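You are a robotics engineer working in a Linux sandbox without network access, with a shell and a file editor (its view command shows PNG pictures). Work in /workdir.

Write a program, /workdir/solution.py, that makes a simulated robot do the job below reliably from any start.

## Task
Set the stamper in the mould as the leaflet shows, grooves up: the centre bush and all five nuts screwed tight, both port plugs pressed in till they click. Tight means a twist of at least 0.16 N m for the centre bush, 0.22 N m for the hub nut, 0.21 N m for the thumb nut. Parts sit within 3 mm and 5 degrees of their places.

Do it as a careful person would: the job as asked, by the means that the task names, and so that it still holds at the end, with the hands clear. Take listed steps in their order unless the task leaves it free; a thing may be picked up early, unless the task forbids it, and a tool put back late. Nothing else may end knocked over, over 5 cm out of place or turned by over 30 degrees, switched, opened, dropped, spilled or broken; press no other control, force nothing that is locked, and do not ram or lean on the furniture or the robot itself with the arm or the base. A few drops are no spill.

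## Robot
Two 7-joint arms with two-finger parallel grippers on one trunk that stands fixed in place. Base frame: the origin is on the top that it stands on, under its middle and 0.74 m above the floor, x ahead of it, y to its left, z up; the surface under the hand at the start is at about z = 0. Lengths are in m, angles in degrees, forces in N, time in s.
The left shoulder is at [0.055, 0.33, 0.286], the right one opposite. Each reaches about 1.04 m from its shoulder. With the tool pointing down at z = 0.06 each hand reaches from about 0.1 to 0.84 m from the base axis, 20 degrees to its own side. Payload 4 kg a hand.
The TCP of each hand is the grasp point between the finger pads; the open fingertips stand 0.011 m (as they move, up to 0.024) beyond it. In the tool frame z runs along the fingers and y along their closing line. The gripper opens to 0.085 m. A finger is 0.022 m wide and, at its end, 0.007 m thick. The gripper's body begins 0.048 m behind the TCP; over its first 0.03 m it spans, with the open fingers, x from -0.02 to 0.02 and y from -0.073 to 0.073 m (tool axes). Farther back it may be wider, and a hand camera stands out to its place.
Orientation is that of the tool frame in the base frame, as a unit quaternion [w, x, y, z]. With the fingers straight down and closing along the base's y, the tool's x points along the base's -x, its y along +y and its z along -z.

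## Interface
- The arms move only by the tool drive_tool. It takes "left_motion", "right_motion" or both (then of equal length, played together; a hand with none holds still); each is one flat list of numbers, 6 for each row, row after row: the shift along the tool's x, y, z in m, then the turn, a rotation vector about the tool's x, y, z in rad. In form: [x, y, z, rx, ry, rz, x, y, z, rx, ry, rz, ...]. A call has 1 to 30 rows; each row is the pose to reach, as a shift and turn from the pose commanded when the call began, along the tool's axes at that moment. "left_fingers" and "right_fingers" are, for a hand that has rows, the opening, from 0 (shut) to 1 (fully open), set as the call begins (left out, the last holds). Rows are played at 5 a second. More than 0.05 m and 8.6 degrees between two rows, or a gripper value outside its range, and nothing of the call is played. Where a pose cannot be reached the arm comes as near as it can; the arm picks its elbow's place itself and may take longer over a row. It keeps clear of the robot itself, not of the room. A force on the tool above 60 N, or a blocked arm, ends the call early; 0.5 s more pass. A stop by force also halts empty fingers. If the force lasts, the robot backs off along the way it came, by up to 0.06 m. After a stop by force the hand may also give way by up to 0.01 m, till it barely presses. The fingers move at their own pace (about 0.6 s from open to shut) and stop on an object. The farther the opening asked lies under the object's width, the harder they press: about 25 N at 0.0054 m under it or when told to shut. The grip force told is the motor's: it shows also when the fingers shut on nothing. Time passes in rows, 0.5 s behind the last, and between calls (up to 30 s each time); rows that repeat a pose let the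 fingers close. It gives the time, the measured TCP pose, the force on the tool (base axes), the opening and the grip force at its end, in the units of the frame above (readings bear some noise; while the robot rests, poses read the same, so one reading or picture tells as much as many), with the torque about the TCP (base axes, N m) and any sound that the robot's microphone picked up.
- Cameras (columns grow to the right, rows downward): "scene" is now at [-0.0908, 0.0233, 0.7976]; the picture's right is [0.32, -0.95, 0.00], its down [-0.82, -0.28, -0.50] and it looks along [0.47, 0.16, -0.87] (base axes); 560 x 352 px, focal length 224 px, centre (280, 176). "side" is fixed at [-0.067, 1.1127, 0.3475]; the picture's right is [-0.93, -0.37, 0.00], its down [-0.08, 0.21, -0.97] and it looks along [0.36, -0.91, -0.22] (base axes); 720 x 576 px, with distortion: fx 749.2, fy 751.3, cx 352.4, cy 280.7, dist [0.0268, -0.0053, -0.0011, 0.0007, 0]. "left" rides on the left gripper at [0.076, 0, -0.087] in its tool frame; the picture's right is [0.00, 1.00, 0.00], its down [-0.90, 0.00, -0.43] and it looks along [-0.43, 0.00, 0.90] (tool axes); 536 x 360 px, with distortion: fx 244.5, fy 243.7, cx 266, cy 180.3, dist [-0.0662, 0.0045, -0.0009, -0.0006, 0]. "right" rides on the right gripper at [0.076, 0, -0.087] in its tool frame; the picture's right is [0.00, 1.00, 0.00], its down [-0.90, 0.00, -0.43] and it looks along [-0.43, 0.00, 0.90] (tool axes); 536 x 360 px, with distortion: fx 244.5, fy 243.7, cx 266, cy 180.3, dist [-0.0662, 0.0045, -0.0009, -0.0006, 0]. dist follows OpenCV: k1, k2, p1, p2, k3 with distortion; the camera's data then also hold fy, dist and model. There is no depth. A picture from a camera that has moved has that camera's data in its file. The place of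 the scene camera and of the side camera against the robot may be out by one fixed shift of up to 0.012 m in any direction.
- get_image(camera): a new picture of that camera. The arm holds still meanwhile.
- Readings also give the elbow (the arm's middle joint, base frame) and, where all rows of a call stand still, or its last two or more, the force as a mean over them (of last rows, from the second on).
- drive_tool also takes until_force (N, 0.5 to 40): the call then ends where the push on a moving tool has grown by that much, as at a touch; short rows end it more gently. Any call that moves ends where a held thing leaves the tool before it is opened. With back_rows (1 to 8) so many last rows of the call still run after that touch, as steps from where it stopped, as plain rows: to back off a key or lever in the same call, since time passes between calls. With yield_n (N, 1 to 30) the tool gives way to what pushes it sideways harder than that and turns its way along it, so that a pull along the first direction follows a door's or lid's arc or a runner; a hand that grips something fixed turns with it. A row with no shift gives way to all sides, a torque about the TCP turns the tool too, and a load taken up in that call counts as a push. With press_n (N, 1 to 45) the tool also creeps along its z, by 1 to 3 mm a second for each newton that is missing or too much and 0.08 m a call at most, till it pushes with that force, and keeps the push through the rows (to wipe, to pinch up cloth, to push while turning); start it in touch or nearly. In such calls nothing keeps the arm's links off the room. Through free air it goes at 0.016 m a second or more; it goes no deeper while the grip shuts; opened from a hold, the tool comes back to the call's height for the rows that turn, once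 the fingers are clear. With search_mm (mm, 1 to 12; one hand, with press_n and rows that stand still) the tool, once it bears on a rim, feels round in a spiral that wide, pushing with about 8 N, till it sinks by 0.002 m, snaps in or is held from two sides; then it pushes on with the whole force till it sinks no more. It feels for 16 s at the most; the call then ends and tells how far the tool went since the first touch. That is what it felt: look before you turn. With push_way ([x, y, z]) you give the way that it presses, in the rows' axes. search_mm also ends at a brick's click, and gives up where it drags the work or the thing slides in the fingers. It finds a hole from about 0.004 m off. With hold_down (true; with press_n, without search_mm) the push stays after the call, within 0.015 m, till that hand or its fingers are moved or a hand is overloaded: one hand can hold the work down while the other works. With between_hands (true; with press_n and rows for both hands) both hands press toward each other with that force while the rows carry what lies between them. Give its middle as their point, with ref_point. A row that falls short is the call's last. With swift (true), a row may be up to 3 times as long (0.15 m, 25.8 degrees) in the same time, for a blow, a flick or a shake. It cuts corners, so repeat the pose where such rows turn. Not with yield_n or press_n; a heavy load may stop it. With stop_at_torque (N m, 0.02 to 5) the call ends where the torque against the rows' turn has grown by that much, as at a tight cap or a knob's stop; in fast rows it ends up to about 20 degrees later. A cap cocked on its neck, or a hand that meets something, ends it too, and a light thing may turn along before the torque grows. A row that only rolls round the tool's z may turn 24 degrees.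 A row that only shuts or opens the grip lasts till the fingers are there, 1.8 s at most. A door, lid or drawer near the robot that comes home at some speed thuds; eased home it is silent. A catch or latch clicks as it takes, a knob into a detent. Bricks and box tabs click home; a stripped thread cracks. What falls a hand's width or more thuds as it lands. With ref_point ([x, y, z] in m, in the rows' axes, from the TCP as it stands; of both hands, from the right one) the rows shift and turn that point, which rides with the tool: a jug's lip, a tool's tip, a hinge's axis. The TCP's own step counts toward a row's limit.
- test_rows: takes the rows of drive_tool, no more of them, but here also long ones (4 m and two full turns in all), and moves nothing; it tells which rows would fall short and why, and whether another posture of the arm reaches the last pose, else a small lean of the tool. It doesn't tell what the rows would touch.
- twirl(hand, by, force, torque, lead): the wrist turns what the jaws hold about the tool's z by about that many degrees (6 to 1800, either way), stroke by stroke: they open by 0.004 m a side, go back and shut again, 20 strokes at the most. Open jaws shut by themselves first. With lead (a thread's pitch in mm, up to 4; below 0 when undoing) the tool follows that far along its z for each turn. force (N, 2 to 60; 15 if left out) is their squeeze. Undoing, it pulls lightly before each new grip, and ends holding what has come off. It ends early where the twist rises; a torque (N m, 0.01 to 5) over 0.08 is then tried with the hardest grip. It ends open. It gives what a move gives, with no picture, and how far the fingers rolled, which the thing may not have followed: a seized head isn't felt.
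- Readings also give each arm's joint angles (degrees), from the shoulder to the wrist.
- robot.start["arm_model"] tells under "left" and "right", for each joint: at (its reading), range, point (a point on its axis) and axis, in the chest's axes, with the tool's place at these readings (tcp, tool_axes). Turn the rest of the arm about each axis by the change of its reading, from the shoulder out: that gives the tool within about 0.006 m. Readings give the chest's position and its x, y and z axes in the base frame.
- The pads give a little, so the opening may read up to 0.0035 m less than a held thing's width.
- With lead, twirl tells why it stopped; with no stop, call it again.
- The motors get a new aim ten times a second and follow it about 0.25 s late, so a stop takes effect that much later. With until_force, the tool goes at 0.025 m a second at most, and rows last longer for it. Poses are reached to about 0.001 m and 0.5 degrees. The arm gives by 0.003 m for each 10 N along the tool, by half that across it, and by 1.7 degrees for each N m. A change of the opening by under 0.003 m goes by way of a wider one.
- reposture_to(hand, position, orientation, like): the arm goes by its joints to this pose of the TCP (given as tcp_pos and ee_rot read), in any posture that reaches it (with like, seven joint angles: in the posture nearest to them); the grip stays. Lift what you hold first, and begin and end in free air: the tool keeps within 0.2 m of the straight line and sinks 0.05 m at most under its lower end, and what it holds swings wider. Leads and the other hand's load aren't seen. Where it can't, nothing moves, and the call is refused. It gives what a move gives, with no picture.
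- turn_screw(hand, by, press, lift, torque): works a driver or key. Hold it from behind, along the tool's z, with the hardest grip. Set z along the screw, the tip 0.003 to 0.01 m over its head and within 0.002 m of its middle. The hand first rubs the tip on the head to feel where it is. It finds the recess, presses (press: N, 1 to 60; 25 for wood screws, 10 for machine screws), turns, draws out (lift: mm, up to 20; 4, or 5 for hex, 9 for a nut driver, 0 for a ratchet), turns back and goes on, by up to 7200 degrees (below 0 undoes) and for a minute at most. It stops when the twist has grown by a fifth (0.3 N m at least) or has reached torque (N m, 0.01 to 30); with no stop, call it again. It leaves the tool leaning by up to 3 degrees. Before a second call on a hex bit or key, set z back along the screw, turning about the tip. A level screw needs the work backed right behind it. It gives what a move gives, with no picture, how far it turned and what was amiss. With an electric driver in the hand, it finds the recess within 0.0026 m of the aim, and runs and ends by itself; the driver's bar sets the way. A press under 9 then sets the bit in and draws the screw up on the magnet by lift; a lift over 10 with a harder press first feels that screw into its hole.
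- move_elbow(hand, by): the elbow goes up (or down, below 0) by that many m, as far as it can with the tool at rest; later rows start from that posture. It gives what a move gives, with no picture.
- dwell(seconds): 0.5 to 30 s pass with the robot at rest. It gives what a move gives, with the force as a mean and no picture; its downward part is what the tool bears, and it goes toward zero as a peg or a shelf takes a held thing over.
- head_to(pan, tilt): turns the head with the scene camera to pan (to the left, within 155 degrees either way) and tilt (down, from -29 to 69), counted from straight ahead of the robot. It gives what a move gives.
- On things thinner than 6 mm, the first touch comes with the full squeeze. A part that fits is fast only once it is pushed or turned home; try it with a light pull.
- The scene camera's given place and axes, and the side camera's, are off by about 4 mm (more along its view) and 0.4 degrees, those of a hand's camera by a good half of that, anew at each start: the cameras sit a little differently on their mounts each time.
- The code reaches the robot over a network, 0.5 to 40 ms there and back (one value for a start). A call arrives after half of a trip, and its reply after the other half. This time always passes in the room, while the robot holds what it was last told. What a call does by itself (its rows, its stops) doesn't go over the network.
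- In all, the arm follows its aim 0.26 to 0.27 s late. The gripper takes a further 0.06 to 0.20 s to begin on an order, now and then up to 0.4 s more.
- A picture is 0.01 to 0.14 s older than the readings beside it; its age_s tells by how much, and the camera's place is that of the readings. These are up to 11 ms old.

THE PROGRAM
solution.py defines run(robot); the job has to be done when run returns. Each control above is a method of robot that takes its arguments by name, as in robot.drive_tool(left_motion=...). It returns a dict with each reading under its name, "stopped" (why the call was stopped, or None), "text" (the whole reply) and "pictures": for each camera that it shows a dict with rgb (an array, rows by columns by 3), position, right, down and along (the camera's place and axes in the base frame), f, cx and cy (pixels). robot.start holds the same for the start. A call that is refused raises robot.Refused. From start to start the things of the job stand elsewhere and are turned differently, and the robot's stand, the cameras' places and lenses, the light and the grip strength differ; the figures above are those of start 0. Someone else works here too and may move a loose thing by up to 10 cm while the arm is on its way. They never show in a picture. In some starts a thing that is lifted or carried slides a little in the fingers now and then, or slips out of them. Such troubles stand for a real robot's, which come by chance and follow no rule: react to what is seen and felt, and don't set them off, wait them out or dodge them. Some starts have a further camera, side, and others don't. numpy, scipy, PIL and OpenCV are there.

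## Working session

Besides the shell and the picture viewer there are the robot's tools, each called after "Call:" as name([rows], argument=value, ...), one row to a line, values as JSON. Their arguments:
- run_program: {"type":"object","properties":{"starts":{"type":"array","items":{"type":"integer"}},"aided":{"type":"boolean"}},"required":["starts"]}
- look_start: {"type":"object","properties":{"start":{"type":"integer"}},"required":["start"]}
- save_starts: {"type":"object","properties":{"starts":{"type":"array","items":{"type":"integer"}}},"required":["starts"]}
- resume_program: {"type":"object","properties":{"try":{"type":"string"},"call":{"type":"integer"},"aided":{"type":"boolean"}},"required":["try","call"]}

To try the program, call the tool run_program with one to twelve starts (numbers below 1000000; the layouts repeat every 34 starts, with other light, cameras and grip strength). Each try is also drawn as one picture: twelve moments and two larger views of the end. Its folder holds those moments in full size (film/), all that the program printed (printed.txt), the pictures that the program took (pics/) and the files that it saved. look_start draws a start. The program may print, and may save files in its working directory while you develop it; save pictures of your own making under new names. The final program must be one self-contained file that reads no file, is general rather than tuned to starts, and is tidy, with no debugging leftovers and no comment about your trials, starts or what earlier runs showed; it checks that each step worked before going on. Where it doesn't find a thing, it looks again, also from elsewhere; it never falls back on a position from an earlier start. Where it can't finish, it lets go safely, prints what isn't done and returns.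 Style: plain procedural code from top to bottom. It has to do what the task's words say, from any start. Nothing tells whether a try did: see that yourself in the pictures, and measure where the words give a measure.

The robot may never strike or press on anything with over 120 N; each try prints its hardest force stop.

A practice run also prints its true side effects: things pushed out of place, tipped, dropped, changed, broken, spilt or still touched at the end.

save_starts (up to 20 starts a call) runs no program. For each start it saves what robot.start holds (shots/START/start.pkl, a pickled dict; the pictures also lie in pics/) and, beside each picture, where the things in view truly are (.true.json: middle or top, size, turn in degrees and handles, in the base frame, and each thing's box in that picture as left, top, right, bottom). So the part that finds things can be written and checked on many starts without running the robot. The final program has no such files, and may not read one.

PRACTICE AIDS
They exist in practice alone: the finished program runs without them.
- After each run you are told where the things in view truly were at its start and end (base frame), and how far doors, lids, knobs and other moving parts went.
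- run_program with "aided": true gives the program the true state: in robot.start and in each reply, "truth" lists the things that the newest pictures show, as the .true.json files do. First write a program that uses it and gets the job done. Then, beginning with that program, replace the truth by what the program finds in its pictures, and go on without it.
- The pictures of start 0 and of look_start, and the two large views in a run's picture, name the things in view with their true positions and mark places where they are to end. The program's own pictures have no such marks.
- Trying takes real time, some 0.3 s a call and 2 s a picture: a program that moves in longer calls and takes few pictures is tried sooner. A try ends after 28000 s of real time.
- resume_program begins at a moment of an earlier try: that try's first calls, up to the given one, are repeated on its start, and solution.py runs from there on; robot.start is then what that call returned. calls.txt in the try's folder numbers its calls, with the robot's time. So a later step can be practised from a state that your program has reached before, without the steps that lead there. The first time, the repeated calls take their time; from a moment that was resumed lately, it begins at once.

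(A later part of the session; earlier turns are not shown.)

```bash
cd /workdir; cat src/4_finding.py src/6_job.py
```

```text
# ---------------------------------------------------------------------------------------------
# Looking for things
# ---------------------------------------------------------------------------------------------

def look_at(point, distance, slant, hands=HANDS, unlike=()):
    """A view of the point from about that distance and slant, from another side than those in `unlike`."""
    azimuth, lean, stretch = grid(np.arange(0, 360, 15), np.arange(-25, 26, 10), (1, 1.25))
    sight = np.array([-sin(min(23, slant)), 0, cos(min(23, slant))])
    back = CAMERA_MOUNT[:3, 3] + distance * stretch[:, None] * sight
    poses = shift(*point) @ attitude(azimuth, lean) @ shift(*-back.T)
    sights = rotated(poses, sight)
    cost = abs(np.degrees(np.arccos(-sights[:, 2].clip(-1, 1))) - slant) / 8 + 8 * (stretch - 1)
    for view in unlike:
        cost += 8 * ramp(sights @ unit(point - view['pose'][:3, 3]), cos(1.7 * slant), 1)
    sight_lines = point - sights[:, None] * np.arange(0.012, distance, 0.004)[:, None]
    cost += 4 * blocked(scenery(), sight_lines).any(1)
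    hand, _ = go_to_best(hands, above(poses, -0.01), cost, [FULL_GAP], relief([0.02]), 0.01)
    return [snap(hand)] if hand else []


def spots_near(centre, radius, step, z=0.0):
    """A grid of points on the mat round a centre."""
    spots = np.column_stack(grid(*[np.arange(-radius, radius + step / 2, step)] * 2, z)) + centre * [1, 1, 0]
    x, y, _ = placed(inverse(state['mould']['pose']), spots).T
    return spots[(length(spots[:, :2] - centre[:2]) <= radius) & (abs(y) < 0.62) & (x > -0.4) & (x < 0.26)]


def scan(spots, distance, views):
    """Adds views till each of the spots, taken in their order, has shown in two."""
    scene = scenery()
    spots = np.c_[spots[:, :2], height_at(scene[0], spots) + 0.012]
    count, counted = 2 * (spots[:, 2] > 0.11), 0
    while True:
        count += sum(shows(view, scene, spots, 12) for view in views[counted:])
        counted, wanted = len(views), spots[count < 2]
        if not len(wanted):
            return
        point = wanted[length(wanted - wanted[0]) < 0.6 * distance].mean(0)
        got = look_at(point, distance, 14, unlike=showing(views, scene, point[None]))
        views += got
        count[length(spots - wanted[0]) < (0.03 if got else 0.1)] += 1


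def sight_mould():
    """The mould's rough pose from the head's camera, or None."""
    spots = np.column_stack(grid(np.arange(0.2, 0.6, 0.012), np.arange(-0.55, 0.55, 0.012), 0))
    for pan in (None, 0, 25, -25):
        if pan is not None:
            state['readings'] = state['robot'].head_to(pan=pan, tilt=60)
        picture = state['robot'].get_image(camera='scene')['pictures']['scene']
        view = make_view(picture, camera_pose(picture))
        for pose, score in sweep_large([view], state['mould'], spots, np.arange(-24, 25, 6), (8, 8, 0, 0, 0, 3)):
            if score > 0.55:
                return pose
    return None


def calibrate_hand(hand):
    """Views the mould from several sides, which fixes its pose and that of the hand's camera."""
    mould, views = state['mould'], []
    for x, y in ((0, 0.055), (0, -0.055), (-0.03, 0), (0.04, 0), (0, 0.03 * SIDE[hand])):
        views += look_at(placed(mould['pose'], [x, y, 0.04])[0], 0.23, 27, [hand], views)
        if len(views) >= 3:
            model = model_of(mould)
            x, y, yaw = grid(*[np.arange(-0.036, 0.037, 0.003)] * 2, np.arange(-4, 5, 2))
            poses = shift(x, y) @ mould['pose'] @ turn('z', yaw)
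            rough = poses[np.argmax(colour_score(views, model, poses, mould['pose']))]
            righted = [dict(view) for view in views]
            error, pose, fit = calibrate(righted, model, rough)
            if fit > 0.7:
                state[hand]['camera error'] = error
                return pose, righted
    return None, []


def find_mould():
    """Finds the mould, and sets both hands' cameras right by it. Gives the views taken."""
    mould = state['mould']
    mould['pose'] = sight_mould()
    if mould['pose'] is None:
        raise RuntimeError('the mould is not to be seen')
    (left, left_views), (right, right_views) = [calibrate_hand(hand) for hand in HANDS]
    if left is None or right is None:
        raise RuntimeError('the hands\' cameras do not make out the mould')
    mould['pose'] = between(left, right, 0.5)
    return left_views + right_views


def add_thing(kind, pose=None, **more):
    """Notes a thing. sure: its pose needs no closer look. tray: the one in whose slot it still stands."""
    thing = {'kind': kind, 'pose': pose, 'sure': False, 'done': False, 'tray': None, 'missed at': [], 'not at': []}
    state['things'].append(thing | more)
    return state['things'][-1]


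def stock_score(views, parts, tray):
    """How well the colours bear out that these parts stand in their slots of a tray at that pose."""
    near = showing(views, scenery(), placed(tray, circle(0, 0, TRAY_TOP, 90)[:, :3]))[:5] or views
    return np.mean([colour_score(near, model_of(part), tray @ part['slot'], tray @ part['slot']) for part in parts])


def find_trays(views):
    """Finds the trays, or finds them anew. What stands in a tray's slots is where the tray is."""
    for tray in [thing for thing in state['things'] if thing['kind'] in TRAY_SLOTS]:
        parts = [part for part in state['things'] if part['tray'] is tray]
        row = [part for part in parts if part['kind'] not in RODS]
        centre, radius = (state['mould']['pose'], 0.7) if tray['pose'] is None else (tray['pose'], 0.12)
        spots, scene = spots_near(centre[:3, 3], radius, 0.01), scenery(tray, *parts)
        spots = spots[coloured(views, scene, spots + [0, 0, TRAY_TOP * MM], 'pale')]
        found = sweep_large(views, tray, spots, np.arange(0, 360, 6), (5, 5, 0, 0, 0, 3))
        found = [(pose @ turn('z', yaw), score) for pose, score in found for yaw in (0, 180) if score > 0.7]
        found = [(pose, score * (stock_score(views, row, pose) if row else 1)) for pose, score in found
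                 if tray['pose'] is None or angle_between(pose, tray['pose']) < 90]
        for pose, score in best_first(found)[:1]:
            corners = placed(pose, block((-130, 130), (-52, 52), TRAY_TOP))
            if score > 0.25 and all(showing(views, scene, corner[None]) for corner in corners):
                tray['pose'] = pose
                for part in parts:
                    part['pose'] = pose @ part['slot']


def sweep_part(views, part, centre, radius):
    if part['kind'] not in WIDE:
        return sweep_small(views, part, spots_near(centre, radius, 0.003))
    spots = spots_near(centre, radius, 0.012, np.arange(0.005, 0.09, 0.02))
    yaws = np.arange(0, 90 if part['kind'] == 'ring' else 1, 8)
    return sweep_large(views, part, spots, yaws, (8, 8, 8, 6, 6, 4))


def survey(views):
    """Looks the whole mat over, and notes where everything is."""
    centre = state['mould']['pose'][:3, 3]
    spots = placed(state['mould']['pose'], block(np.arange(-260, 161, 60), np.arange(-560, 561, 70), 0))
    scan(spots[np.argsort(spots[:, 1])], 0.32, views)
    for kind, slots in TRAY_SLOTS.items():
        tray = add_thing(kind)
        for part, x, y, z in slots:
            add_thing(part, tray=tray, slot=shift(x * MM, y * MM, z * MM), sure=True)
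    find_trays(views)
    trays = [thing['pose'] for thing in state['things'] if thing['kind'] in TRAY_SLOTS and thing['pose'] is not None]
    for kind in ('ring', 'stamper', 'bush', 'hub nut', 'red plug', 'blue plug'):
        part = add_thing(kind, sure=False)
        areas = [(tray[:3, 3], 0.14) for tray in trays] if 'thread' in PARTS[kind] else [(centre, 0.7)]
        for pose, score in best_first(sum([sweep_part(views, part, *area) for area in areas], []))[:1]:
            if score > GOOD_MATCH:
                part.update(pose=pose, sure=score > 0.8 and tilt_of(pose) < 3 and 'plug' not in kind)
                if kind in WIDE:
                    add_thing(f'{kind} stand', shift(*pose[:2, 3]) @ turn('z', (yaw_of(pose) + 45) % 90 - 45))


def examine(part, guess):
    """Looks from close by and from three sides at what may be the part. Notes its pose if it is."""
    kind, views = part['kind'], []
    point, part['pose'] = middle_of(dict(part, pose=guess)), None
    for _ in range(3):
        views += look_at(point, 0.16 + radius_of(kind), 27, unlike=views)
    if len(views) < 2:
        return False
    for pose, score in best_first([match_resting(views, model_of(part), guess)] + sweep_part(views, part, point, 0.04)):
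        if score > GOOD_MATCH and vacant(part, middle_of(dict(part, pose=pose))):
            part.update(pose=pose, sure=True)
            return True
    return False


def seek(part):
    """Makes sure where a part is: where it was thought to be, else near there, else anywhere on the mat."""
    if part['pose'] is not None:
        part['last seen'] = part['pose'][:3, 3]
        if examine(part, part['pose']):
            return True
    centre, views, tried = part.get('last seen', state['mould']['pose'][:3, 3]), [], []
    for radius, least in ((0.13, GOOD_MATCH), (0.28, GOOD_MATCH), (1.3, GOOD_MATCH), (1.3, FAIR_MATCH)):
        spots = spots_near(centre, radius, 0.03)
        scan(spots[np.argsort(length(spots - centre))], 0.24 if radius < 0.2 else 0.3, views)
        find_trays(views)
        in_tray, part['pose'] = [] if part['pose'] is None else [part['pose']], None
        for guess in [pose for pose, score in sweep_part(views, part, centre, radius) if score > least] + in_tray:
            point = middle_of(dict(part, pose=guess))
            if all(length(point - other) > 0.03 for other in tried):
                tried.append(point)
                if examine(part, guess):
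                    return True
                # It may have been on the move, so that these views are out of date.
                views = [view for view in views if not shows(view, scenery(), point[None])]
    return False


# ---------------------------------------------------------------------------------------------
# The job
# ---------------------------------------------------------------------------------------------

def wake_up(robot):
    state.clear()
    state.update(robot=robot, readings=robot.start, things=[], clicks=0)
    state['mould'] = add_thing('mould')
    for hand in HANDS:
        shoulder = np.array(robot.start['arm_model'][hand]['point'][0]) * [1, 1, 0] + robot.start['chest position']
        state[hand] = {'shoulder': shoulder, 'camera error': np.eye(4), 'gap': FULL_GAP, 'load': None, 'parked': False}
        take_over_pose(hand, 0.001)
        state[hand]['bias'] = reading(hand, 'tcp_pos') - state[hand]['pose'][:3, 3]
    for hand in sorted(HANDS, key=lambda hand: -SIDE[hand] * state[hand]['pose'][1, 3]):
        park(hand)


def is_at(part, seat, play):
    """Whether the part is known to stand in the seat, or up to `play` higher."""
    if not part['sure']:
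        return False
    off = inverse(seat) @ part['pose']
    x, y, z = middle_of(dict(part, pose=off)) - [0, 0, height_of(part['kind']) / 2]
    turned = part['kind'] == 'ring' and abs((yaw_of(off) + 45) % 90 - 45) > 2
    lean = 1.5 if part['kind'] in WIDE else 8
    return np.hypot(x, y) < 0.003 and -0.003 < z < play + 0.0025 and tilt_of(off) < lean and not turned


def glance(hand, part, seat):
    """Sees from where the hand is whether the part stands about in the seat."""
    pose, score = match([snap(hand)], model_of(part), seat, (1, 1, 3, 1.5, 1.5, 0.5))
    part.update(pose=pose, sure=score > GOOD_MATCH)


def install(part, place):
    """Does one step of the leaflet, from wherever the part is and wherever it may get to."""
    kind = part['kind']
    rim, rest, home = state['mould']['pose'] @ shift(*np.multiply(place, MM), np.multiply(PARTS[kind]['levels'], MM))
    play, clicks = rest[2, 3] - home[2, 3], state['clicks']
    for _ in range(16):
        if not (part['sure'] and part['pose'] is not None or seek(part)):
            raise RuntimeError(f'the {kind} is nowhere within sight and reach')
        if not is_at(part, home, play):
            hand = move(part, like_poses(kind, rest), rim[2, 3] - rest[2, 3])
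            if hand is None:
                continue
            if kind != 'pin':
                glance(hand, part, rest)
                part['sure'] = is_at(part, home, play)
                if not part['sure']:
                    continue
        part.update(pose=rest, sure=False)
        if 'thread' in PARTS[kind] and not (screw_tight(part, home) and press_home(part, home, 4)):
            continue
        if kind == 'pin' and not press_home(part, home, 4):
            continue
        if 'plug' in kind and not (press_home(part, home, 25) and state['clicks'] > clicks):
            continue
        part.update(pose=home, done=True)
        return
    raise RuntimeError(f'the {kind} does not go home')


def next_part(kind):
    """One of the parts of that kind that are not yet in the mould."""
    return next(part for part in state['things'] if part['kind'] == kind and not part['done'])


def withdraw(hand):
    """Sets down whatever the hand still holds, and takes the arm clear of the bench."""
    if holds(hand):
        set_down(hand)
    if state[hand]['load']:
        let_go(hand)
    if not state[hand]['parked']:
        park(hand)


def run(robot):
    to_do = list(STEPS)
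    try:
        wake_up(robot)
        survey(find_mould())
        while to_do:
            kind, place = to_do[0]
            install(next_part(kind), place)
            to_do.pop(0)
    except (RuntimeError, robot.Refused) as trouble:
        print(f'Stopped: {trouble}.')
    for hand in HANDS:
        try:
            withdraw(hand)
        except (RuntimeError, robot.Refused) as trouble:
            print(f'The {hand} hand stays where it is: {trouble}.')
    print('Not done: ' + ', '.join(kind for kind, _ in to_do) + '.' if to_do else 'The stamper is set.')
```

```bash
cd /workdir; cat src/5_handling.py
```

```text
# ---------------------------------------------------------------------------------------------
# Choosing how to take a part
# ---------------------------------------------------------------------------------------------

def like_poses(kind, pose, every_spin=False):
    """The same pose of a part, spun about its axis in the ways that leave it looking the same."""
    if kind == 'ring':
        return pose @ turn('z', np.arange(0, 360, 90))
    bearing = angle_of(pose[1, 2], pose[0, 2])
    spins = np.arange(0, 360, 10) - bearing
    if is_lying(kind, pose):
        spins = np.arange(0, 360, 10 if every_spin else 180)
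    return shift(*pose[:3, 3]) @ turn('z', bearing) @ turn('y', tilt_of(pose)) @ turn('z', spins)


def side_grip(kind, lean, lying):
    """The tool's pose in the part's frame, a pad on either flank and the fingers at this angle to its axis.

    Where the part lies on the bench before or after, the pads reach no deeper than its flank.
    """
    low, high = np.multiply(PARTS[kind]['zone'], MM)
    frame = np.eye(4)
    if abs(lean) > 90:
        frame, lean = shift(z=height_of(kind)) @ turn('y', 180), wrap(lean + 180)
        low, high = max(0.003, height_of(kind) - high), height_of(kind) - low
    along, across = cos(lean) + 1e-6, abs(sin(lean)) + 1e-6
    depth = 0.012
    if lying:
        depth = min(depth, (PARTS[kind]['width'] * MM / 2 - 0.0015 - PAD_HALF_WIDTH * along) / across)
    below = min(depth / along, PAD_HALF_WIDTH / across)
    above = min((PAD_LENGTH - depth) / along, PAD_HALF_WIDTH / across)
    z = max((low + high + below - above) / 2, low + depth * along + PAD_HALF_WIDTH * across)
    return frame @ shift(z=z) @ attitude(0, lean) @ shift(z=depth - fingertip(PARTS[kind]['width'] * MM))


def pad_contact(kind, grip, span):
    """What length of the part's axis lies well between the pads."""
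    heights = np.arange(*PARTS[kind]['zone'], 0.25) * MM
    x, _, z = placed(inverse(grip), np.outer(heights, [0, 0, 1])).T
    return 0.00025 * ((abs(x) < PAD_HALF_WIDTH - 0.0005) & (z < fingertip(span) - 0.0005)).sum()


def grips_for(part, goal, cramped):
    """The grips to choose from: (cost, the tool's pose in the part's frame, the span between the pads).

    For a cramped place there are also grips off the pads' middle, and by the two ends.
    """
    kind, span = part['kind'], PARTS[part['kind']]['width'] * MM
    if kind == 'ring':
        # Across the band and a lug the pads have the leverage to hold the ring level.
        lug = turn('z', 45) @ shift(x=PARTS[kind]['bore'] * MM + span / 2)
        grips = [(abs(lean) / 4, lug @ turn('z', side) @ side_grip(kind, lean, False), span)
                 for side in (90, -90) for lean in (0, 10, -10, 20, -20)]
    elif is_lying(kind, part['pose']) or is_lying(kind, goal):
        grips = [(0, side_grip(kind, side * lean, True), span)
                 for side in (1, -1) for lean in range(20, 161, 10 if cramped else 5)]
    else:
        grips = [(abs(lean) / 8, side_grip(kind, lean + 180 * (tilt_of(part['pose']) > 90), False), span)
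                 for lean in range(-48, 49, 8) if abs(lean) < 30 or kind != 'stamper']
    if cramped and is_lying(kind, part['pose']) and height_of(kind) < FULL_GAP - 0.006:
        across = shift(z=height_of(kind) / 2) @ turn('y', 90) @ turn('z', [90, -90])
        reach = shift(z=min(span / 2 - 0.0015, 0.012) - fingertip(height_of(kind)))
        grips += [(1, grip, height_of(kind)) for grip in across @ reach]
    if cramped:
        grips = [(cost + abs(x) / 4 + z / 3, grip @ shift(x * MM, 0, -z * MM), span)
                 for cost, grip, span in grips for x in (0, 5, -5) for z in (0, 2.5, 5)]
    contacts = [pad_contact(kind, grip, span) for _, grip, span in grips]
    return [(cost + 0.015 / contact, grip, span)
            for (cost, grip, span), contact in zip(grips, contacts) if contact > min(0.004, span / 3)]


def obstacles(part, exact=False):
    """Reliefs for a hand that works at the part: the one to stay out of, and two that it had better."""
    maps = relief([0 if exact else 0.002, 0.006, 0.012], part)
    return [maps[0] - 0.003 * exact] + maps[1:]


def plans(part, goals, cramped=False):
    """Ways to bring the part to one of the goals, best first: (cost, hand, pick, place, grip, finger gaps)."""
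    starts, maps = like_poses(part['kind'], part['pose'], cramped), obstacles(part)
    takes, options = [], []
    for cost, grip, span in grips_for(part, goals[0], cramped):
        gaps, picks = (span, span + (0.006 if cramped else 0.011)), starts @ grip
        for hand in HANDS:
            costs = cost + strain(hand, picks, gaps, maps) + effort(hand, picks) + 1.5 * state[hand]['parked']
            takes.append((costs, hand, picks, grip, gaps))
    for costs, hand, picks, grip, gaps in sorted(takes, key=lambda take: take[0].min()):
        if costs.min() > 40 or len(options) > 1500:
            break
        places = goals @ grip
        place_costs = strain(hand, places, gaps, maps)
        for cost, pick in zip(costs[costs < 40], picks[costs < 40]):
            totals = cost + place_costs + effort(hand, places, pick)
            options += [(totals[i], hand, pick, places[i], grip, gaps) for i in np.argsort(totals)[:12:3] if totals[i] < 50]
    if options:
        costs, hands, picks, places = [np.array(column) for column in list(zip(*options))[:4]]
        for _ in range(min(20, len(options))):
            best = np.argmin(costs)
            yield options[best]
            alike = 1.2 * (angle_between(picks, picks[best]) < 20) + 0.6 * (angle_between(places, places[best]) < 20)
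            costs += (hands == hands[best]) * (0.2 + alike)
            costs[best] = np.inf


def misses(part):
    """How often a hand has gone for the part in vain where it is now."""
    return int(sum(length(middle_of(part) - spot) < 0.008 for spot in part['missed at']))


def reach_for(part, goals, cramped):
    """Brings a hand over the part, ready to take it to a goal; after a miss, in another way. Gives the hand, or None."""
    options = list(plans(part, goals, cramped))
    skipped = 2 * misses(part)
    for _, hand, pick, place, grip, gaps in options[skipped:] + options[:skipped]:
        part.update({'pose': pick @ inverse(grip), 'in hand': inverse(grip), 'gaps': gaps})
        carries = routes(hand, above(pick, 0.03), above(place, 0.05), gaps[0], part)
        hover = above(pick, top_of(part) + 0.05 - pick[2, 3])
        if carries and travel(hand, hover, gaps[1], ([pick], carries[0], [place])):
            return hand
    return None


def free_spots(part, near):
    """Spots of the mat with room for the part and in easy reach of both hands, the handiest first."""
    room = radius_of(part['kind']) + height_of(part['kind']) / 2 + 0.03
    spots = spots_near(state['mould']['pose'][:3, 3], 0.7, 0.02)
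    spots = spots[(height_at(relief([room], part)[0], spots) == 0) & (spots[:, 0] > room + 0.11)]
    spans = np.array([length(spots[:, :2] - state[hand]['shoulder'][:2]) for hand in HANDS])
    cost, chosen = abs(spans - 0.45).max(0) + 0.3 * length(spots - near), []
    for _ in range(min(6, len(spots))):
        chosen.append(spots[np.argmin(cost)])
        cost += length(spots - chosen[-1]) < 0.12
    return chosen


def handy_rests(part, rests, goals):
    """Those of the resting poses from which the part is most easily brought to the goals, in all their spins."""
    costs = np.array([next(plans(dict(part, pose=rest), goals), [np.inf])[0] for rest in rests])
    return np.array([pose for rest in rests[costs < costs.min() + 2] for pose in like_poses(part['kind'], rest)])


def stopovers(part, goals):
    """Sets of resting poses for the part on free spots: one move short of the goals, then two moves short."""
    kind, tilt = part['kind'], tilt_of(part['pose'])
    upright, inverted, *lying = resting_poses(kind)
    better = [upright] if tilt < 135 and PARTS[kind]['profile'][0][0] > 8 else lying[::2]
    as_now = lying[::2] if is_lying(kind, part['pose']) else [inverted] if tilt > 90 else better
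    last_stops = []
    for spot in free_spots(part, part['pose'][:3, 3]):
        rests = handy_rests(part, shift(*spot) @ better, goals)
        if len(rests):
            last_stops.append((spot, rests))
            yield rests
    for spot, onward in last_stops:
        rests = handy_rests(part, shift(*spot) @ as_now, onward)
        if len(rests):
            yield rests


# ---------------------------------------------------------------------------------------------
# Taking, carrying and putting
# ---------------------------------------------------------------------------------------------

def measure_grip(hand, slide, tip):
    """Sees how the part lies in the fingers now: it may have slid (mm) between the pads and tipped about their line."""
    part, view = state[hand]['load'], snap(hand)
    spread = (slide, 0.5, slide, 4, tip, 1) if part['kind'] == 'ring' else (1.2, 0, slide, 0, tip, 0)
    pose, score = match([view], model_of(part), view['tool'] @ part['in hand'], spread, view['tool'] @ shift(z=0.012))
    if score > FAIR_MATCH:
        part['in hand'] = inverse(view['tool']) @ pose


def held_pose(hand):
    tool = state[hand]['pose'].copy()
    tool[:3, 3] = position_of(hand)
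    return tool @ state[hand]['load']['in hand']


def let_go(hand):
    """Opens the fingers and rises clear. A part that had slipped from them is somewhere below."""
    part = state[hand]['load']
    pose, was_held = held_pose(hand), holds(hand)
    part.update({'pose': pose if was_held else None, 'last seen': pose[:3, 3], 'sure': False})
    state[hand]['load'] = None
    set_fingers(hand, part['gaps'][1])
    rise(hand, max(0.02, top_of(dict(part, pose=pose)) + 0.05 - position_of(hand)[2]))


def sight_below(hand, part):
    """The part's pose as it shows from right over it, or None if it is not where it was."""
    kind, view = part['kind'], snap(hand)
    if kind == 'pin' and part['tray']:
        tray, score = match([view], model_of(part['tray']), part['tray']['pose'], (2, 2, 0, 0, 0, 1))
        pose = shift(*(tray @ part['slot'] - part['pose'])[:3, 3]) @ part['pose']
    else:
        swivel = 2 * (kind == 'ring' or is_lying(kind, part['pose']))
        pose, score = match([view], model_of(part), part['pose'], (3, 3, 0, 0, 0, swivel))
    if score > GOOD_MATCH and length(pose[:3, 3] - part['pose'][:3, 3]) < 0.008:
        return pose
    # Found here again after a miss, it is merely hard to see from above.
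    return part['pose'] if misses(part) else None


def pick_up(hand, part):
    """From right over it: sees that the part is still there, grips it and lifts it. Gives whether it is held."""
    kind, pose = part['kind'], sight_below(hand, part)
    part['missed at'].append(middle_of(part))
    part['sure'] = False
    if pose is None:
        return False
    pick = pose @ inverse(part['in hand'])
    thin = kind == 'pin' and tilt_of(pose) > 80  # for this the fingertips feel for the bench
    touched = lower(hand, above(pick, -0.004 * thin), until_force=4 if thin else 8)
    if touched and position_of(hand)[2] > pick[2, 3] + 0.003:
        rise(hand, 0.05)
        return False
    if touched:
        rise(hand, position_of(hand)[2] + 0.0007 - state[hand]['pose'][2, 3])
    x, _, z = placed(inverse(pick), position_of(hand))[0]
    part['in hand'] = shift(-x, 0, -z) @ part['in hand']
    state[hand]['load'] = part
    set_fingers(hand, 0)
    if not holds(hand) or rise(hand, 0.03, until_force=20) or not holds(hand):
        let_go(hand)
        part['pose'] = pose
        return False
    part.update({'pose': None, 'tray': None, 'missed at': [], 'not at': []})
    if kind != 'pin' or is_lying(kind, pose):
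        measure_grip(hand, 0.7, 2)
    return True


def carry_over(hand, goals, height, look):
    """Holds the part squarely that high over one of the goals. Gives the tool's pose for the goal, or None."""
    part = state[hand]['load']
    for _ in range(4):
        _, place = go_to_best([hand], goals @ inverse(part['in hand']), 0, part['gaps'], obstacles(part, exact=True),
                              height + 0.1 * radius_of(part['kind']))
        if place is None or not look:
            return place
        goal = place @ part['in hand']
        measure_grip(hand, 2, 6)
        righted = goal @ inverse(part['in hand'])
        if angle_between(righted, place) < 4:
            return righted
    return None


def measure_over_mat(hand):
    """Sees how the part lies in the fingers with the plain mat behind it."""
    part = state[hand]['load']
    for spot in free_spots(part, position_of(hand)):
        spun = turn('z', np.arange(0, 360, 20)) @ shift(*-held_pose(hand)[:3, 3]) @ held_pose(hand)
        if not holds(hand) or carry_over(hand, shift(*spot[:2], 0.03) @ spun, 0.01, True) is not None:
            return


def put(hand, goals, depth):
    """Sets the held part down at one of the goals, that far below a rim, and lets go. Gives whether it went in."""
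    part = state[hand]['load']
    for attempt in range(5):
        # The pin mirrors the mould and hardly shows against it.
        look = attempt % 2 == 0 and part['kind'] != 'pin'
        if attempt and not look:
            measure_over_mat(hand)
        place = carry_over(hand, goals, depth + 0.012, look)
        if place is None:
            break
        if lower(hand, above(place, depth + 0.005)):
            continue
        stop = lower(hand, above(place, -0.003), 0.003, until_force=6)
        if stop and holds(hand) and depth and held_pose(hand)[2, 3] - goals[0, 2, 3] > min(0.004, 0.4 * depth):
            stop = drive(hand, [state[hand]['pose']] * 2, press_n=10, search_mm=3 + attempt, push_way=downward(hand))
        short = held_pose(hand)[2, 3] - goals[0, 2, 3]
        if not holds(hand):
            break
        if short < max(0.6 * depth, 0.003 * ('sank' in str(stop)), 0.008 * (not depth)):
            let_go(hand)
            return True
        rise(hand, 0.012 + depth - short, until_force=20)
    return False


def set_down(hand):
    """Lowers the hand till what it holds touches whatever is below."""
    rise(hand, -position_of(hand)[2], until_force=5)


def set_aside(hand, goals):
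    """Lays a part that will not go in on a free spot, to be gripped afresh; failing that, on what is below."""
    part = state[hand]['load']
    upright = [like_poses(part['kind'], shift(*spot)) for spot in free_spots(part, position_of(hand))]
    for rests in itertools.chain(stopovers(dict(part, pose=held_pose(hand)), goals), upright):
        if not holds(hand) or put(hand, rests, 0):
            break
    if holds(hand):
        set_down(hand)


def drag(part):
    """Draws a small part toward more room, with the shut fingertips pressed on its top. Gives whether a hand could."""
    kind, pose, axis = part['kind'], part['pose'], part['pose'][:3, 2]
    if kind in WIDE or any(length(seat[:3, 3] - pose[:3, 3]) < 0.004 for seat in seats_of(kind)):
        return False
    floor, body = scenery(part)[1], placed(pose, innards(kind))
    spans, bearings = grid(np.arange(0.002, 0.051, 0.004), np.arange(0, 360, 15))
    runs = shift(spans * cos(bearings), spans * sin(bearings))
    across = unit(np.cross(axis, [0, 0, 1])) * is_lying(kind, pose)
    rolls = np.outer(runs[:, :3, 3] @ across, across)
    snags = headroom(floor, runs, body) < min(0, headroom(floor, np.eye(4), body)) - 0.002
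    able = ~np.maximum.accumulate(snags.reshape(-1, 24)).ravel() & (length(rolls) < 0.0145) & (spans > 0.008)
    ends = placed(runs, body)
    ground = np.median(height_at(floor, ends), 1, keepdims=True)
    crowding = sum((height_at(heights, ends) - ground).clip(0, 0.02).mean(1)
                   for heights in relief([0.004, 0.008, 0.012, 0.016, 0.024, 0.04], part))
    widest = [z * MM for radius, z in PARTS[kind]['profile'] if radius * MM == radius_of(kind)]
    tops = placed(pose, np.outer(np.linspace(min(widest), max(widest), 5)[1:-1], [0, 0, 1]))
    tops[:, 2] = tops[:, 2] + radius_of(kind) if is_lying(kind, pose) else top_of(part)
    which, azimuth, lean = grid(range(3), np.arange(0, 360, 15), (0, 12, -12, 24, -24))
    maps = obstacles(part)
    for i in sorted(np.flatnonzero(able), key=lambda i: crowding[i] + 0.1 * spans[i])[:12]:
        # What rolls goes half as far as the fingertips, from their front edge to their rear edge.
        starts = shift(*(tops[which] - rolls[i] / 2).T) @ attitude(azimuth, lean) @ shift(z=-fingertip(0))
        stroke = shift(*rolls[i]) @ runs[i]
        cost = abs(lean) / 6 + np.array([strain(hand, stroke @ starts, [0], maps) for hand in HANDS])
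        hand, start = go_to_best(HANDS, starts, cost, [0], maps, 0.03)
        if hand:
            if lower(hand, above(start, -0.004), 0.004, until_force=3):
                glide(hand, stroke @ state[hand]['pose'], 0.003, press_n=4, push_way=downward(hand))
            rise(hand, 0.04)
            return True
    return False


def uncover(part):
    """Takes the stamper or the ring to a free spot if it overhangs the part. Gives whether it was tried."""
    for cover in state['things']:
        if (cover['kind'] in WIDE and part['kind'] not in WIDE and not cover['done']
                and cover['pose'] is not None and length((middle_of(cover) - middle_of(part))[:2]) < 0.14):
            spots = free_spots(cover, cover['pose'][:3, 3])
            if spots and (cover['sure'] or seek(cover)):
                move(cover, np.concatenate([like_poses(cover['kind'], shift(*spot)) for spot in spots]), 0)
                return True
    return False


def move(part, goals, depth):
    """One go at bringing a part to a goal, or else nearer to it. Gives the hand that has let it go there, or None."""
    part['sure'] = False
    if misses(part) in (3, 6) and (uncover(part) or drag(part)):
        part['missed at'].append(middle_of(part))
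        return None
    for cramped in (False, True) if misses(part) < 7 else ():
        for targets in itertools.chain([goals], stopovers(part, goals)):
            hand = reach_for(part, targets, cramped)
            if hand is None:
                continue
            arrived = pick_up(hand, part) and put(hand, targets, depth if targets is goals else 0)
            if holds(hand):
                set_aside(hand, goals)
            if state[hand]['load']:
                let_go(hand)
            return hand if arrived and targets is goals else None
    shifted = misses(part) < 2 and drag(part) or uncover(part)
    part['missed at' if shifted else 'not at'].append(middle_of(part))
    return None


# ---------------------------------------------------------------------------------------------
# Screwing and pressing
# ---------------------------------------------------------------------------------------------

def come_over(part, tips, gap, over):
    """Brings a hand upright over a part. Gives it, and its pose with the fingertips at the point `tips`."""
    poses = shift(*tips) @ attitude(np.arange(0, 360, 15)) @ shift(z=-fingertip(gap))
    twists = np.array([to_polar(hand, poses)[:, 3] for hand in HANDS])
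    gaps = (gap, gap + 0.011) if gap else (0,)
    hand, pose = go_to_best(HANDS, poses, abs(twists) / 40, gaps, relief([0.002], part), over)
    if hand is None:
        raise RuntimeError(f'no hand can get over the {part["kind"]}')
    return hand, pose


def screw_tight(part, home):
    """Turns a part down its thread till it takes a twist well over the one asked. Gives whether it does."""
    spec = PARTS[part['kind']]
    lead, twist = spec['thread']
    tips = placed(home, [0, 0, (spec['zone'][0] + (6 if part['kind'] == 'bush' else 3.5)) * MM])[0]
    hand, pose = come_over(part, tips, spec['width'] * MM, 0.035)
    stop = lower(hand, pose, until_force=8)
    for _ in range(7):
        if stop:
            break
        reply = state['robot'].twirl(hand=hand, by=900, force=15, torque=round(1.6 * twist, 3), lead=lead)
        state['readings'], stop = reply, reply['stopped']
        take_over_pose(hand, 0.001)
        set_fingers(hand, (spec['width'] + 11) * MM)
        glide(hand, shift(*pose[:3, 3]) @ attitude(yaw_of(state[hand]['pose'])), 0.002)
    rise(hand, 0.04)
    unwind(hand)
    return 'rose to the torque' in str(stop)


def press_home(part, home, force):
    """Presses on a part's top with the shut fingertips. Gives whether it is then as low as it should be."""
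    top = placed(home, [-PARTS[part['kind']]['bore'] * MM, 0, height_of(part['kind'])])[0]
    hand, pose = come_over(part, top, 0, 0.03)
    set_fingers(hand, 0)
    lower(hand, above(pose, 0.016))
    touched = lower(hand, above(pose, -0.006), 0.002, until_force=4)
    if touched:
        drive(hand, [state[hand]['pose']] * 8, press_n=force)
    height = position_of(hand)[2] - pose[2, 3]
    rise(hand, 0.04)
    return bool(touched) and abs(height) < 0.002
```

```bash
cd /workdir; cat dev/h_base.py dev/x2.py; cat dev/B dev/E; cat dev/eps.py
```

```text
# ---- dev harness ----
import time, pickle, traceback
np.set_printoptions(precision=1,suppress=True,linewidth=200)
LOG=open('log.txt','w'); RD=open('rd.txt','w'); T0=time.time(); DEV={'n':0,'truth':None,'t':{}}
def log(*a): print('%4d %4d'%(state.get('readings',{}).get('clock',0),time.time()-T0),*a,file=LOG,flush=True)
def short(s):
    for a,b in (("the force on the tool changed by as much as was asked; the commanded pose now lies on the row's line, as far along as the tool got",'TOUCH'),('; the commanded pose is now the measured one',' =M'),('it sank and bears again, or is held from two sides','SANK'),('hand out of reach, approached as far as the arm can','OOR'),('tool went since the first touch','went'),('the twist at the wrist rose to the torque asked for','TORQUE')): s=s.replace(a,b)
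    return s
def extra(r): return short(' | '.join(l for l in r['text'].split('\n') if l and not l.startswith(('left_','right_','chest','head pan','clock','left joints','right joints','stops so','truth'))))
class Spy:
    def __init__(s,r): s._r=r; s.start=r.start; s.Refused=r.Refused; DEV['truth']=r.start.get('truth')
    def __getattr__(s,n):
        def f(**k):
            t=time.time()
            if t-T0>DEV.get('limit',400): raise TimeoutError('dev limit')
            try: r=getattr(s._r,n)(**k)
            except s.Refused as e: log('REFUSED',n,e); raise
            DEV['n']+=1; d=DEV['t'].setdefault(n,[0,0]); d[0]+=1; d[1]+=time.time()-t
            if 'left_joint angles' in r:
                h=k.get('hand') or ('left' if 'left_motion' in k else 'right')
                print(DEV['n'],'%.1f'%r['clock'],n[:6],h[0],'<'.join(f.name for f in traceback.extract_stack()[-2:-6:-1] if f.name not in('g','drive')),'p',np.round(np.array(r[h+'_tcp_pos'])*1000,1).tolist(),'F',r[h+'_wrist_force'],'M',r[h+'_moment'],'gap %.1f'%(r[h+'_finger_gap']*1000),'J',[round(x) for x in r[h+'_joint angles']],short(str(r['stopped'] or ''))[:40],file=RD,flush=True)
            if n=='get_image': DEV['truth']=r.get('truth')
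            elif n=='test_rows':
                if any('fall short' in x for x in r): log('   test:',[str(v)[:130] for x,v in r.items() if 'fall short' in x])
            elif extra(r): log('   ! #%d'%DEV['n'],extra(r)[:330])
            return r
        return f
def brief(h): return f"p={position_of(h)*1000} F={reading(h,'wrist_force')} M={np.round(reading(h,'moment')*100)} gap={reading(h,'finger_gap')*1000:.1f} g={reading(h,'grip_force')}"
def pstr(P): return 'None' if P is None else f"{P[:3,3]*1000} tilt {tilt_of(P):.1f} yaw {yaw_of(P):.1f}"
NAMES={'bush':'centre bush','stamper':'nickel stamper','hub nut':'hub nut','pin':'centre pin','sleeve':'spacer sleeve','ring':'clamp ring','thumb nut':'thumb nut','pillar':'guide pillar','red plug':'red port plug','blue plug':'blue port plug'}
def true_near(kind,p):
    T=[t for t in DEV['truth'] or [] if t['name']==NAMES.get(kind)]
    return min(T,key=lambda t:length(np.array(t['centre'])-p)) if T else None
def tstr(kind,p):
    t=true_near(kind,p); return 'no truth' if t is None else f"T={np.array(t['centre'])*1000} yaw {t['yaw']} tilt {t['tilt']}"
_snap=snap
def snap(hand):
    v=_snap(hand); p={k:x for k,x in v['picture'].items() if k!='rgb'}
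    pickle.dump(dict(hand=hand,picture=p,png=cv2.imencode('.png',v['picture']['rgb'][...,::-1])[1],err=state[hand]['camera error'],gap=float(reading(hand,'finger_gap')),truth=DEV['truth'],tag=DEV.get('tag'),things=[dict(t) for t in state['things']],load=state[hand]['load'],by=[f.name for f in traceback.extract_stack()[-6:-1]]),open('v%04d.pkl'%DEV['n'],'wb'))
    return v
# full job with logging
def terr(k,P):
    if P is None: return 'None'
    if k not in NAMES: return pstr(P)
    c=middle_of(dict(kind=k,pose=P)); t=true_near(k,c)
    return f"c={c*1000} tilt {tilt_of(P):.0f}"+('' if t is None else f"/{t['tilt']} err={(c-t['centre'])*1000}")
import sys
_match=match
def match(views,model,pose,spread,frame=None):
    P,sc=_match(views,model,pose,spread,frame); by=sys._getframe(1).f_code.co_name
    by=by.replace('sight_below','pick_up')
    if by in('pick_up','measure_grip','glance','examine'):
        o=''
        if by=='measure_grip':
            a,b=inverse(frame)@pose,inverse(frame)@P; o=f"d={(middle_of(dict(kind=model[0],pose=b))-middle_of(dict(kind=model[0],pose=a)))*1000} {angle_between(a,b):.1f}deg"
        log(f"  {by} #{DEV['n']} {sc:.2f}",terr(model[0],P),o)
    return P,sc
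def spy(name,before=None,after=None):
    f=globals()[name]
    def g(*a,**k):
        if before: log(name,before(*a,**k))
        r=f(*a,**k)
        if after and (r or name!='reach_for'): log(' '+name,'->',after(r,*a,**k))
        return r
    globals()[name]=g
spy('find_mould',None,lambda r:pstr(state['mould']['pose']))
spy('scan',None,lambda r,s,d,v:f'{len(v)} views')
spy('sweep_part',None,lambda r,v,p,c,rad:f"{p['kind']} #{DEV['n']} "+(terr(p['kind'],r[0][0])+' '+' '.join('%.2f/%.0f/%.0f'%(f,tilt_of(P),length(P[:2,3]-r[0][0][:2,3])*1000) for P,f in r[:5]) if r else 'nothing'))
spy('find_trays',None,lambda r,v:[pstr(t['pose']) for t in state['things'] if t['kind'] in TRAY_SLOTS])
spy('examine',None,lambda r,p,g:f"{r} {terr(p['kind'],p['pose'])}")
spy('seek',lambda p:p['kind'],lambda r,p:r)
spy('reach_for',None,lambda r,p,g,c:f"{r} {to_polar(r,state[r]['pose'])[1:]} cramped={c} span={p['gaps'][0]*1000:.0f} to {g[0,:3,3]*1000}" if r else None)
spy('pick_up',None,lambda r,h,p:f"{r} {brief(h)}")
spy('let_go',lambda h:f"foot={held_pose(h)[2,3]*1000:.1f} {brief(h)}")
spy('drag',lambda p:terr(p['kind'],p['pose']),lambda r,*a:r)
spy('uncover',None,lambda r,*a:r)
spy('put',None,lambda r,*a:r)
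spy('screw_tight',None,lambda r,*a:r)
spy('press_home',None,lambda r,*a:f"{r} clicks {state['clicks']}")
_rise=rise
def rise(hand,by,**k):
    if sys._getframe(1).f_code.co_name in('put','press_home','drag'): log('  before rise',brief(hand))
    return _rise(hand,by,**k)
_install=install
def install(part,place):
    if part['kind'] not in DEV.get('only',PARTS): return
    DEV['tag']=part['kind']; log('=====',part['kind'],place)
    if DEV.get('quick') and part['kind']=='thumb nut' and (place!=STUDS[0] or DEV['quick']==2): PARTS['thumb nut'].pop('thread',None); PARTS['thumb nut']['levels']=(83,79,79)
    try: _install(part,place)
    except RuntimeError as e:
        log('FAILED',e); part['done']=True
        if 'arm cannot' in str(e) or part['kind'] in ('bush','stamper','hub nut','sleeve','ring'): raise
        if any(state[h]['load'] for h in HANDS): raise

_drive=drive; RNG=np.random.default_rng()
def drive(hand,poses,gap=None,**o):
    L=state[hand]['load']
    if L and sys._getframe(1).f_code.co_name=='travel' and len(poses)>5:
        L['tried']=L.get('tried',0)+1
        if RNG.random()<DEV.get('drop',{}).get(L['kind'],0)+1-L['tried']:
            k=RNG.integers(2,len(poses)-1); _drive(hand,poses[:k]); L['dropped']=1; log('DROP',L['kind'],held_pose(hand)[:3,3]*1000); _drive(hand,poses[k:k+3],L['gaps'][0]+(.03 if L['kind']=='ring' else .008)); rise(hand,.06); set_fingers(hand,0)
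            return 'the held thing left the tool'
    return _drive(hand,poses,gap,**o)
_move=move
def move(part,goals,depth):
    if part.pop('dropped',0) and RNG.random()<DEV.get('drag',0) and drag(part): part['sure']=False; return None
    return _move(part,goals,depth)
exp=run
def run(robot):
    try: exp(Spy(robot))
    except Exception: log(traceback.format_exc())
    log({k:(v[0],round(v[1])) for k,v in DEV['t'].items()})
#!/usr/bin/env python3
# brief: dev/B run t0 t1 : one compact line per attempt
import sys,re,numpy as np
o=''; 
for l in open(f'/workdir/runs/{sys.argv[1]}/log.txt'):
    w=l.split()
    if not w or not w[0].isdigit() or not int(sys.argv[2])<=int(w[0])<=int(sys.argv[3]): continue
    def V(s): return np.array(s.split(),float)
    def C():
        m=re.search(r'c=\[(.*?)\] tilt (\S+)(?: err=\[(.*?)\])?',l); 
        return '' if not m else ','.join('%.0f'%x for x in V(m[1]))+' t'+m[2]+(' e%.0f'%np.linalg.norm(V(m[3])) if m[3] else '')
    if '=====' in l: o+=f'\n=={" ".join(w[3:])}'
    elif ' DROP' in l: o+=' DROP'
    elif re.search(r' seek [a-z]',l): o+=f'\n{w[0]}:'; sc=''
    elif 'scan ->' in l: o+=' scan'
    elif 'sweep_part' in l: m=re.search(r'(#\d+).*? (-?\d\.\d\d)/',l); sc=m[1]+' '+m[2] if m else '-'
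    elif 'examine -> True' in l: o+=f' [{sc} {C()}]'
    elif 'examine -> False' in l: o+=f' no({sc})'
    elif 'reach_for' in l: m=re.search(r'-> (\w).*?\[(.*?)\] cramped=(\w).*span=(\d+) to \[(.*?)\]',l); o+=f" {m[1].upper() if m[3]=='T' else m[1]}{V(m[2])[3]:.0f}>z{V(m[5])[2]:.0f}"
    elif re.search(r'(pick_up|measure_grip|glance) #',l): o+=f' {w[2][0]}{w[4][1:] if w[4][0]=="0" else w[4]}'+(lambda e:'' if not e or int(e[1])<3 else 'e'+e[1])(re.search(r' e(\d+)',C()))
    elif 'pick_up ->' in l: o+=' held' if 'True' in l else ' MISS'
    elif 'put ->' in l: o+=' put' if 'True' in l else ' noput'
    elif 'drag ->' in l: o+=' drag'+w[-1][0]
    elif 'uncover ->' in l: o+=' unc'+w[-1][0]
    elif 'press_home ->' in l: o+=' press'+w[4][0]
    elif 'screw_tight ->' in l: o+=' screw'+w[4][0]
    elif 'left the tool' in l: o+=' SLIP'
    elif ' went' in l: o+=' sank' if 'SANK' in l else ' search'
    elif 'OOR' in l: o+=' OOR'
    elif 'FAILED' in l or 'REFUSED' in l: o+=' '+' '.join(w[2:])[:80]
print('\n'.join(o.strip().split('\n')[:int((sys.argv+[30])[4])]))
#!/bin/sh
cd /workdir/dev; export OMP_NUM_THREADS=1; python3 eps.py "$@" h=0 > /tmp/e0.txt 2>&1 &  python3 eps.py "$@" h=1 > /tmp/e1.txt 2>&1; wait; sort /tmp/e0.txt /tmp/e1.txt
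# seek episodes from logged runs: (run, kind, 'scan'|'examine', files, centre, radius)
from off import *
import re,os
def episodes(prefixes,kinds=None):
    for run in sorted(sum([glob.glob('/workdir/runs/'+a+'*') for a in prefixes],[])):
        F={int(f[-8:-4]):f for f in glob.glob(run+'/v*.pkl')}; by={}
        def who(n):
            if n not in by: by[n]=pickle.load(open(F[n],'rb'))['by']
            return by[n]
        nv=0; st=0
        for l in open(run+'/log.txt'):
            if re.search(r' seek [a-z]',l): st=0
            m=re.search(r'scan -> (\d+)',l)
            if m: nv=int(m[1]); st+=1
            m=re.search(r'sweep_part -> (.*) #(\d+)',l)
            if m and int(l.split()[0])>135:
                k,n=m[1],int(m[2]); w='scan' if nv else 'examine'
                if not kinds or k in kinds:
                    fs=[]
                    for i in sorted(F)[::-1]:
                        if i<=n and w in who(i): fs.append(F[i])
                        if len(fs)==(nv or 3): break
                    yield os.path.basename(run).replace('_start',':')+':%d'%n,k,w,fs[::-1],st
                nv=0
def load(k,fs):
    V=[lv(f) for f in fs]; part=next(t for t in state['things'] if t['kind']==k and not t.get('done')); part['pose']=None
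    T=[t for t in V[-1]['d']['truth'] if t['name']==NAMES[k]]
    others=[middle_of(t) for t in state['things'] if t['kind']==k and t['pose'] is not None]
    T=[t for t in T if all(length(t['centre']-o)>.015 for o in others)]
    return V,part,T
def aim(V):
    # the point that the views of an examine look at
    A=np.zeros((3,3)); b=np.zeros(3)
    for v in V:
        d=rotated(v['tool'],np.array([-sin(23),0,cos(23)])); M=np.eye(3)-np.outer(d,d); A+=M; b+=M@v['pose'][:3,3]
    return np.linalg.solve(A,b)
if __name__=='__main__':
  o=dict(a.split('=') for a in sys.argv[1:] if '=' in a)
  for j,(name,k,w,fs,st) in enumerate(e for e in episodes([a for a in sys.argv[1:] if '=' not in a],o['k'].replace('_',' ').split(',') if 'k' in o else None) if e[2].startswith(o.get('w',''))):
    if 'h' in o and j%2!=int(o['h']): continue
    V,part,T=load(k,fs); t=time.time()
    c=aim(V) if w=='examine' else part['last seen']; r=.04 if w=='examine' else (.13,.28,1.3)[st-1]
    near=min([length(x['centre'][:2]-c[:2]) for x in T]+[9])
    if st>int(o.get('st',2)) and w=='scan' or near>r and j//2%int(o.get('skip',1)): continue
    R=sweep_part(V,part,c,r)
    def e(P): return min([length(x['centre']-middle_of(dict(kind=k,pose=P))) for x in T]+[9])*1000
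    print(name,k,w[:2],'IN ' if near<r else 'out',' '.join(('T%.2f'%s if e(P)<6 else 'n%.2f'%s if e(P)<30 else '%.2f'%s).replace('0.','.') for P,s in R[:int(o.get('n',5))]),'%.0fs'%(time.time()-t),flush=True)
```

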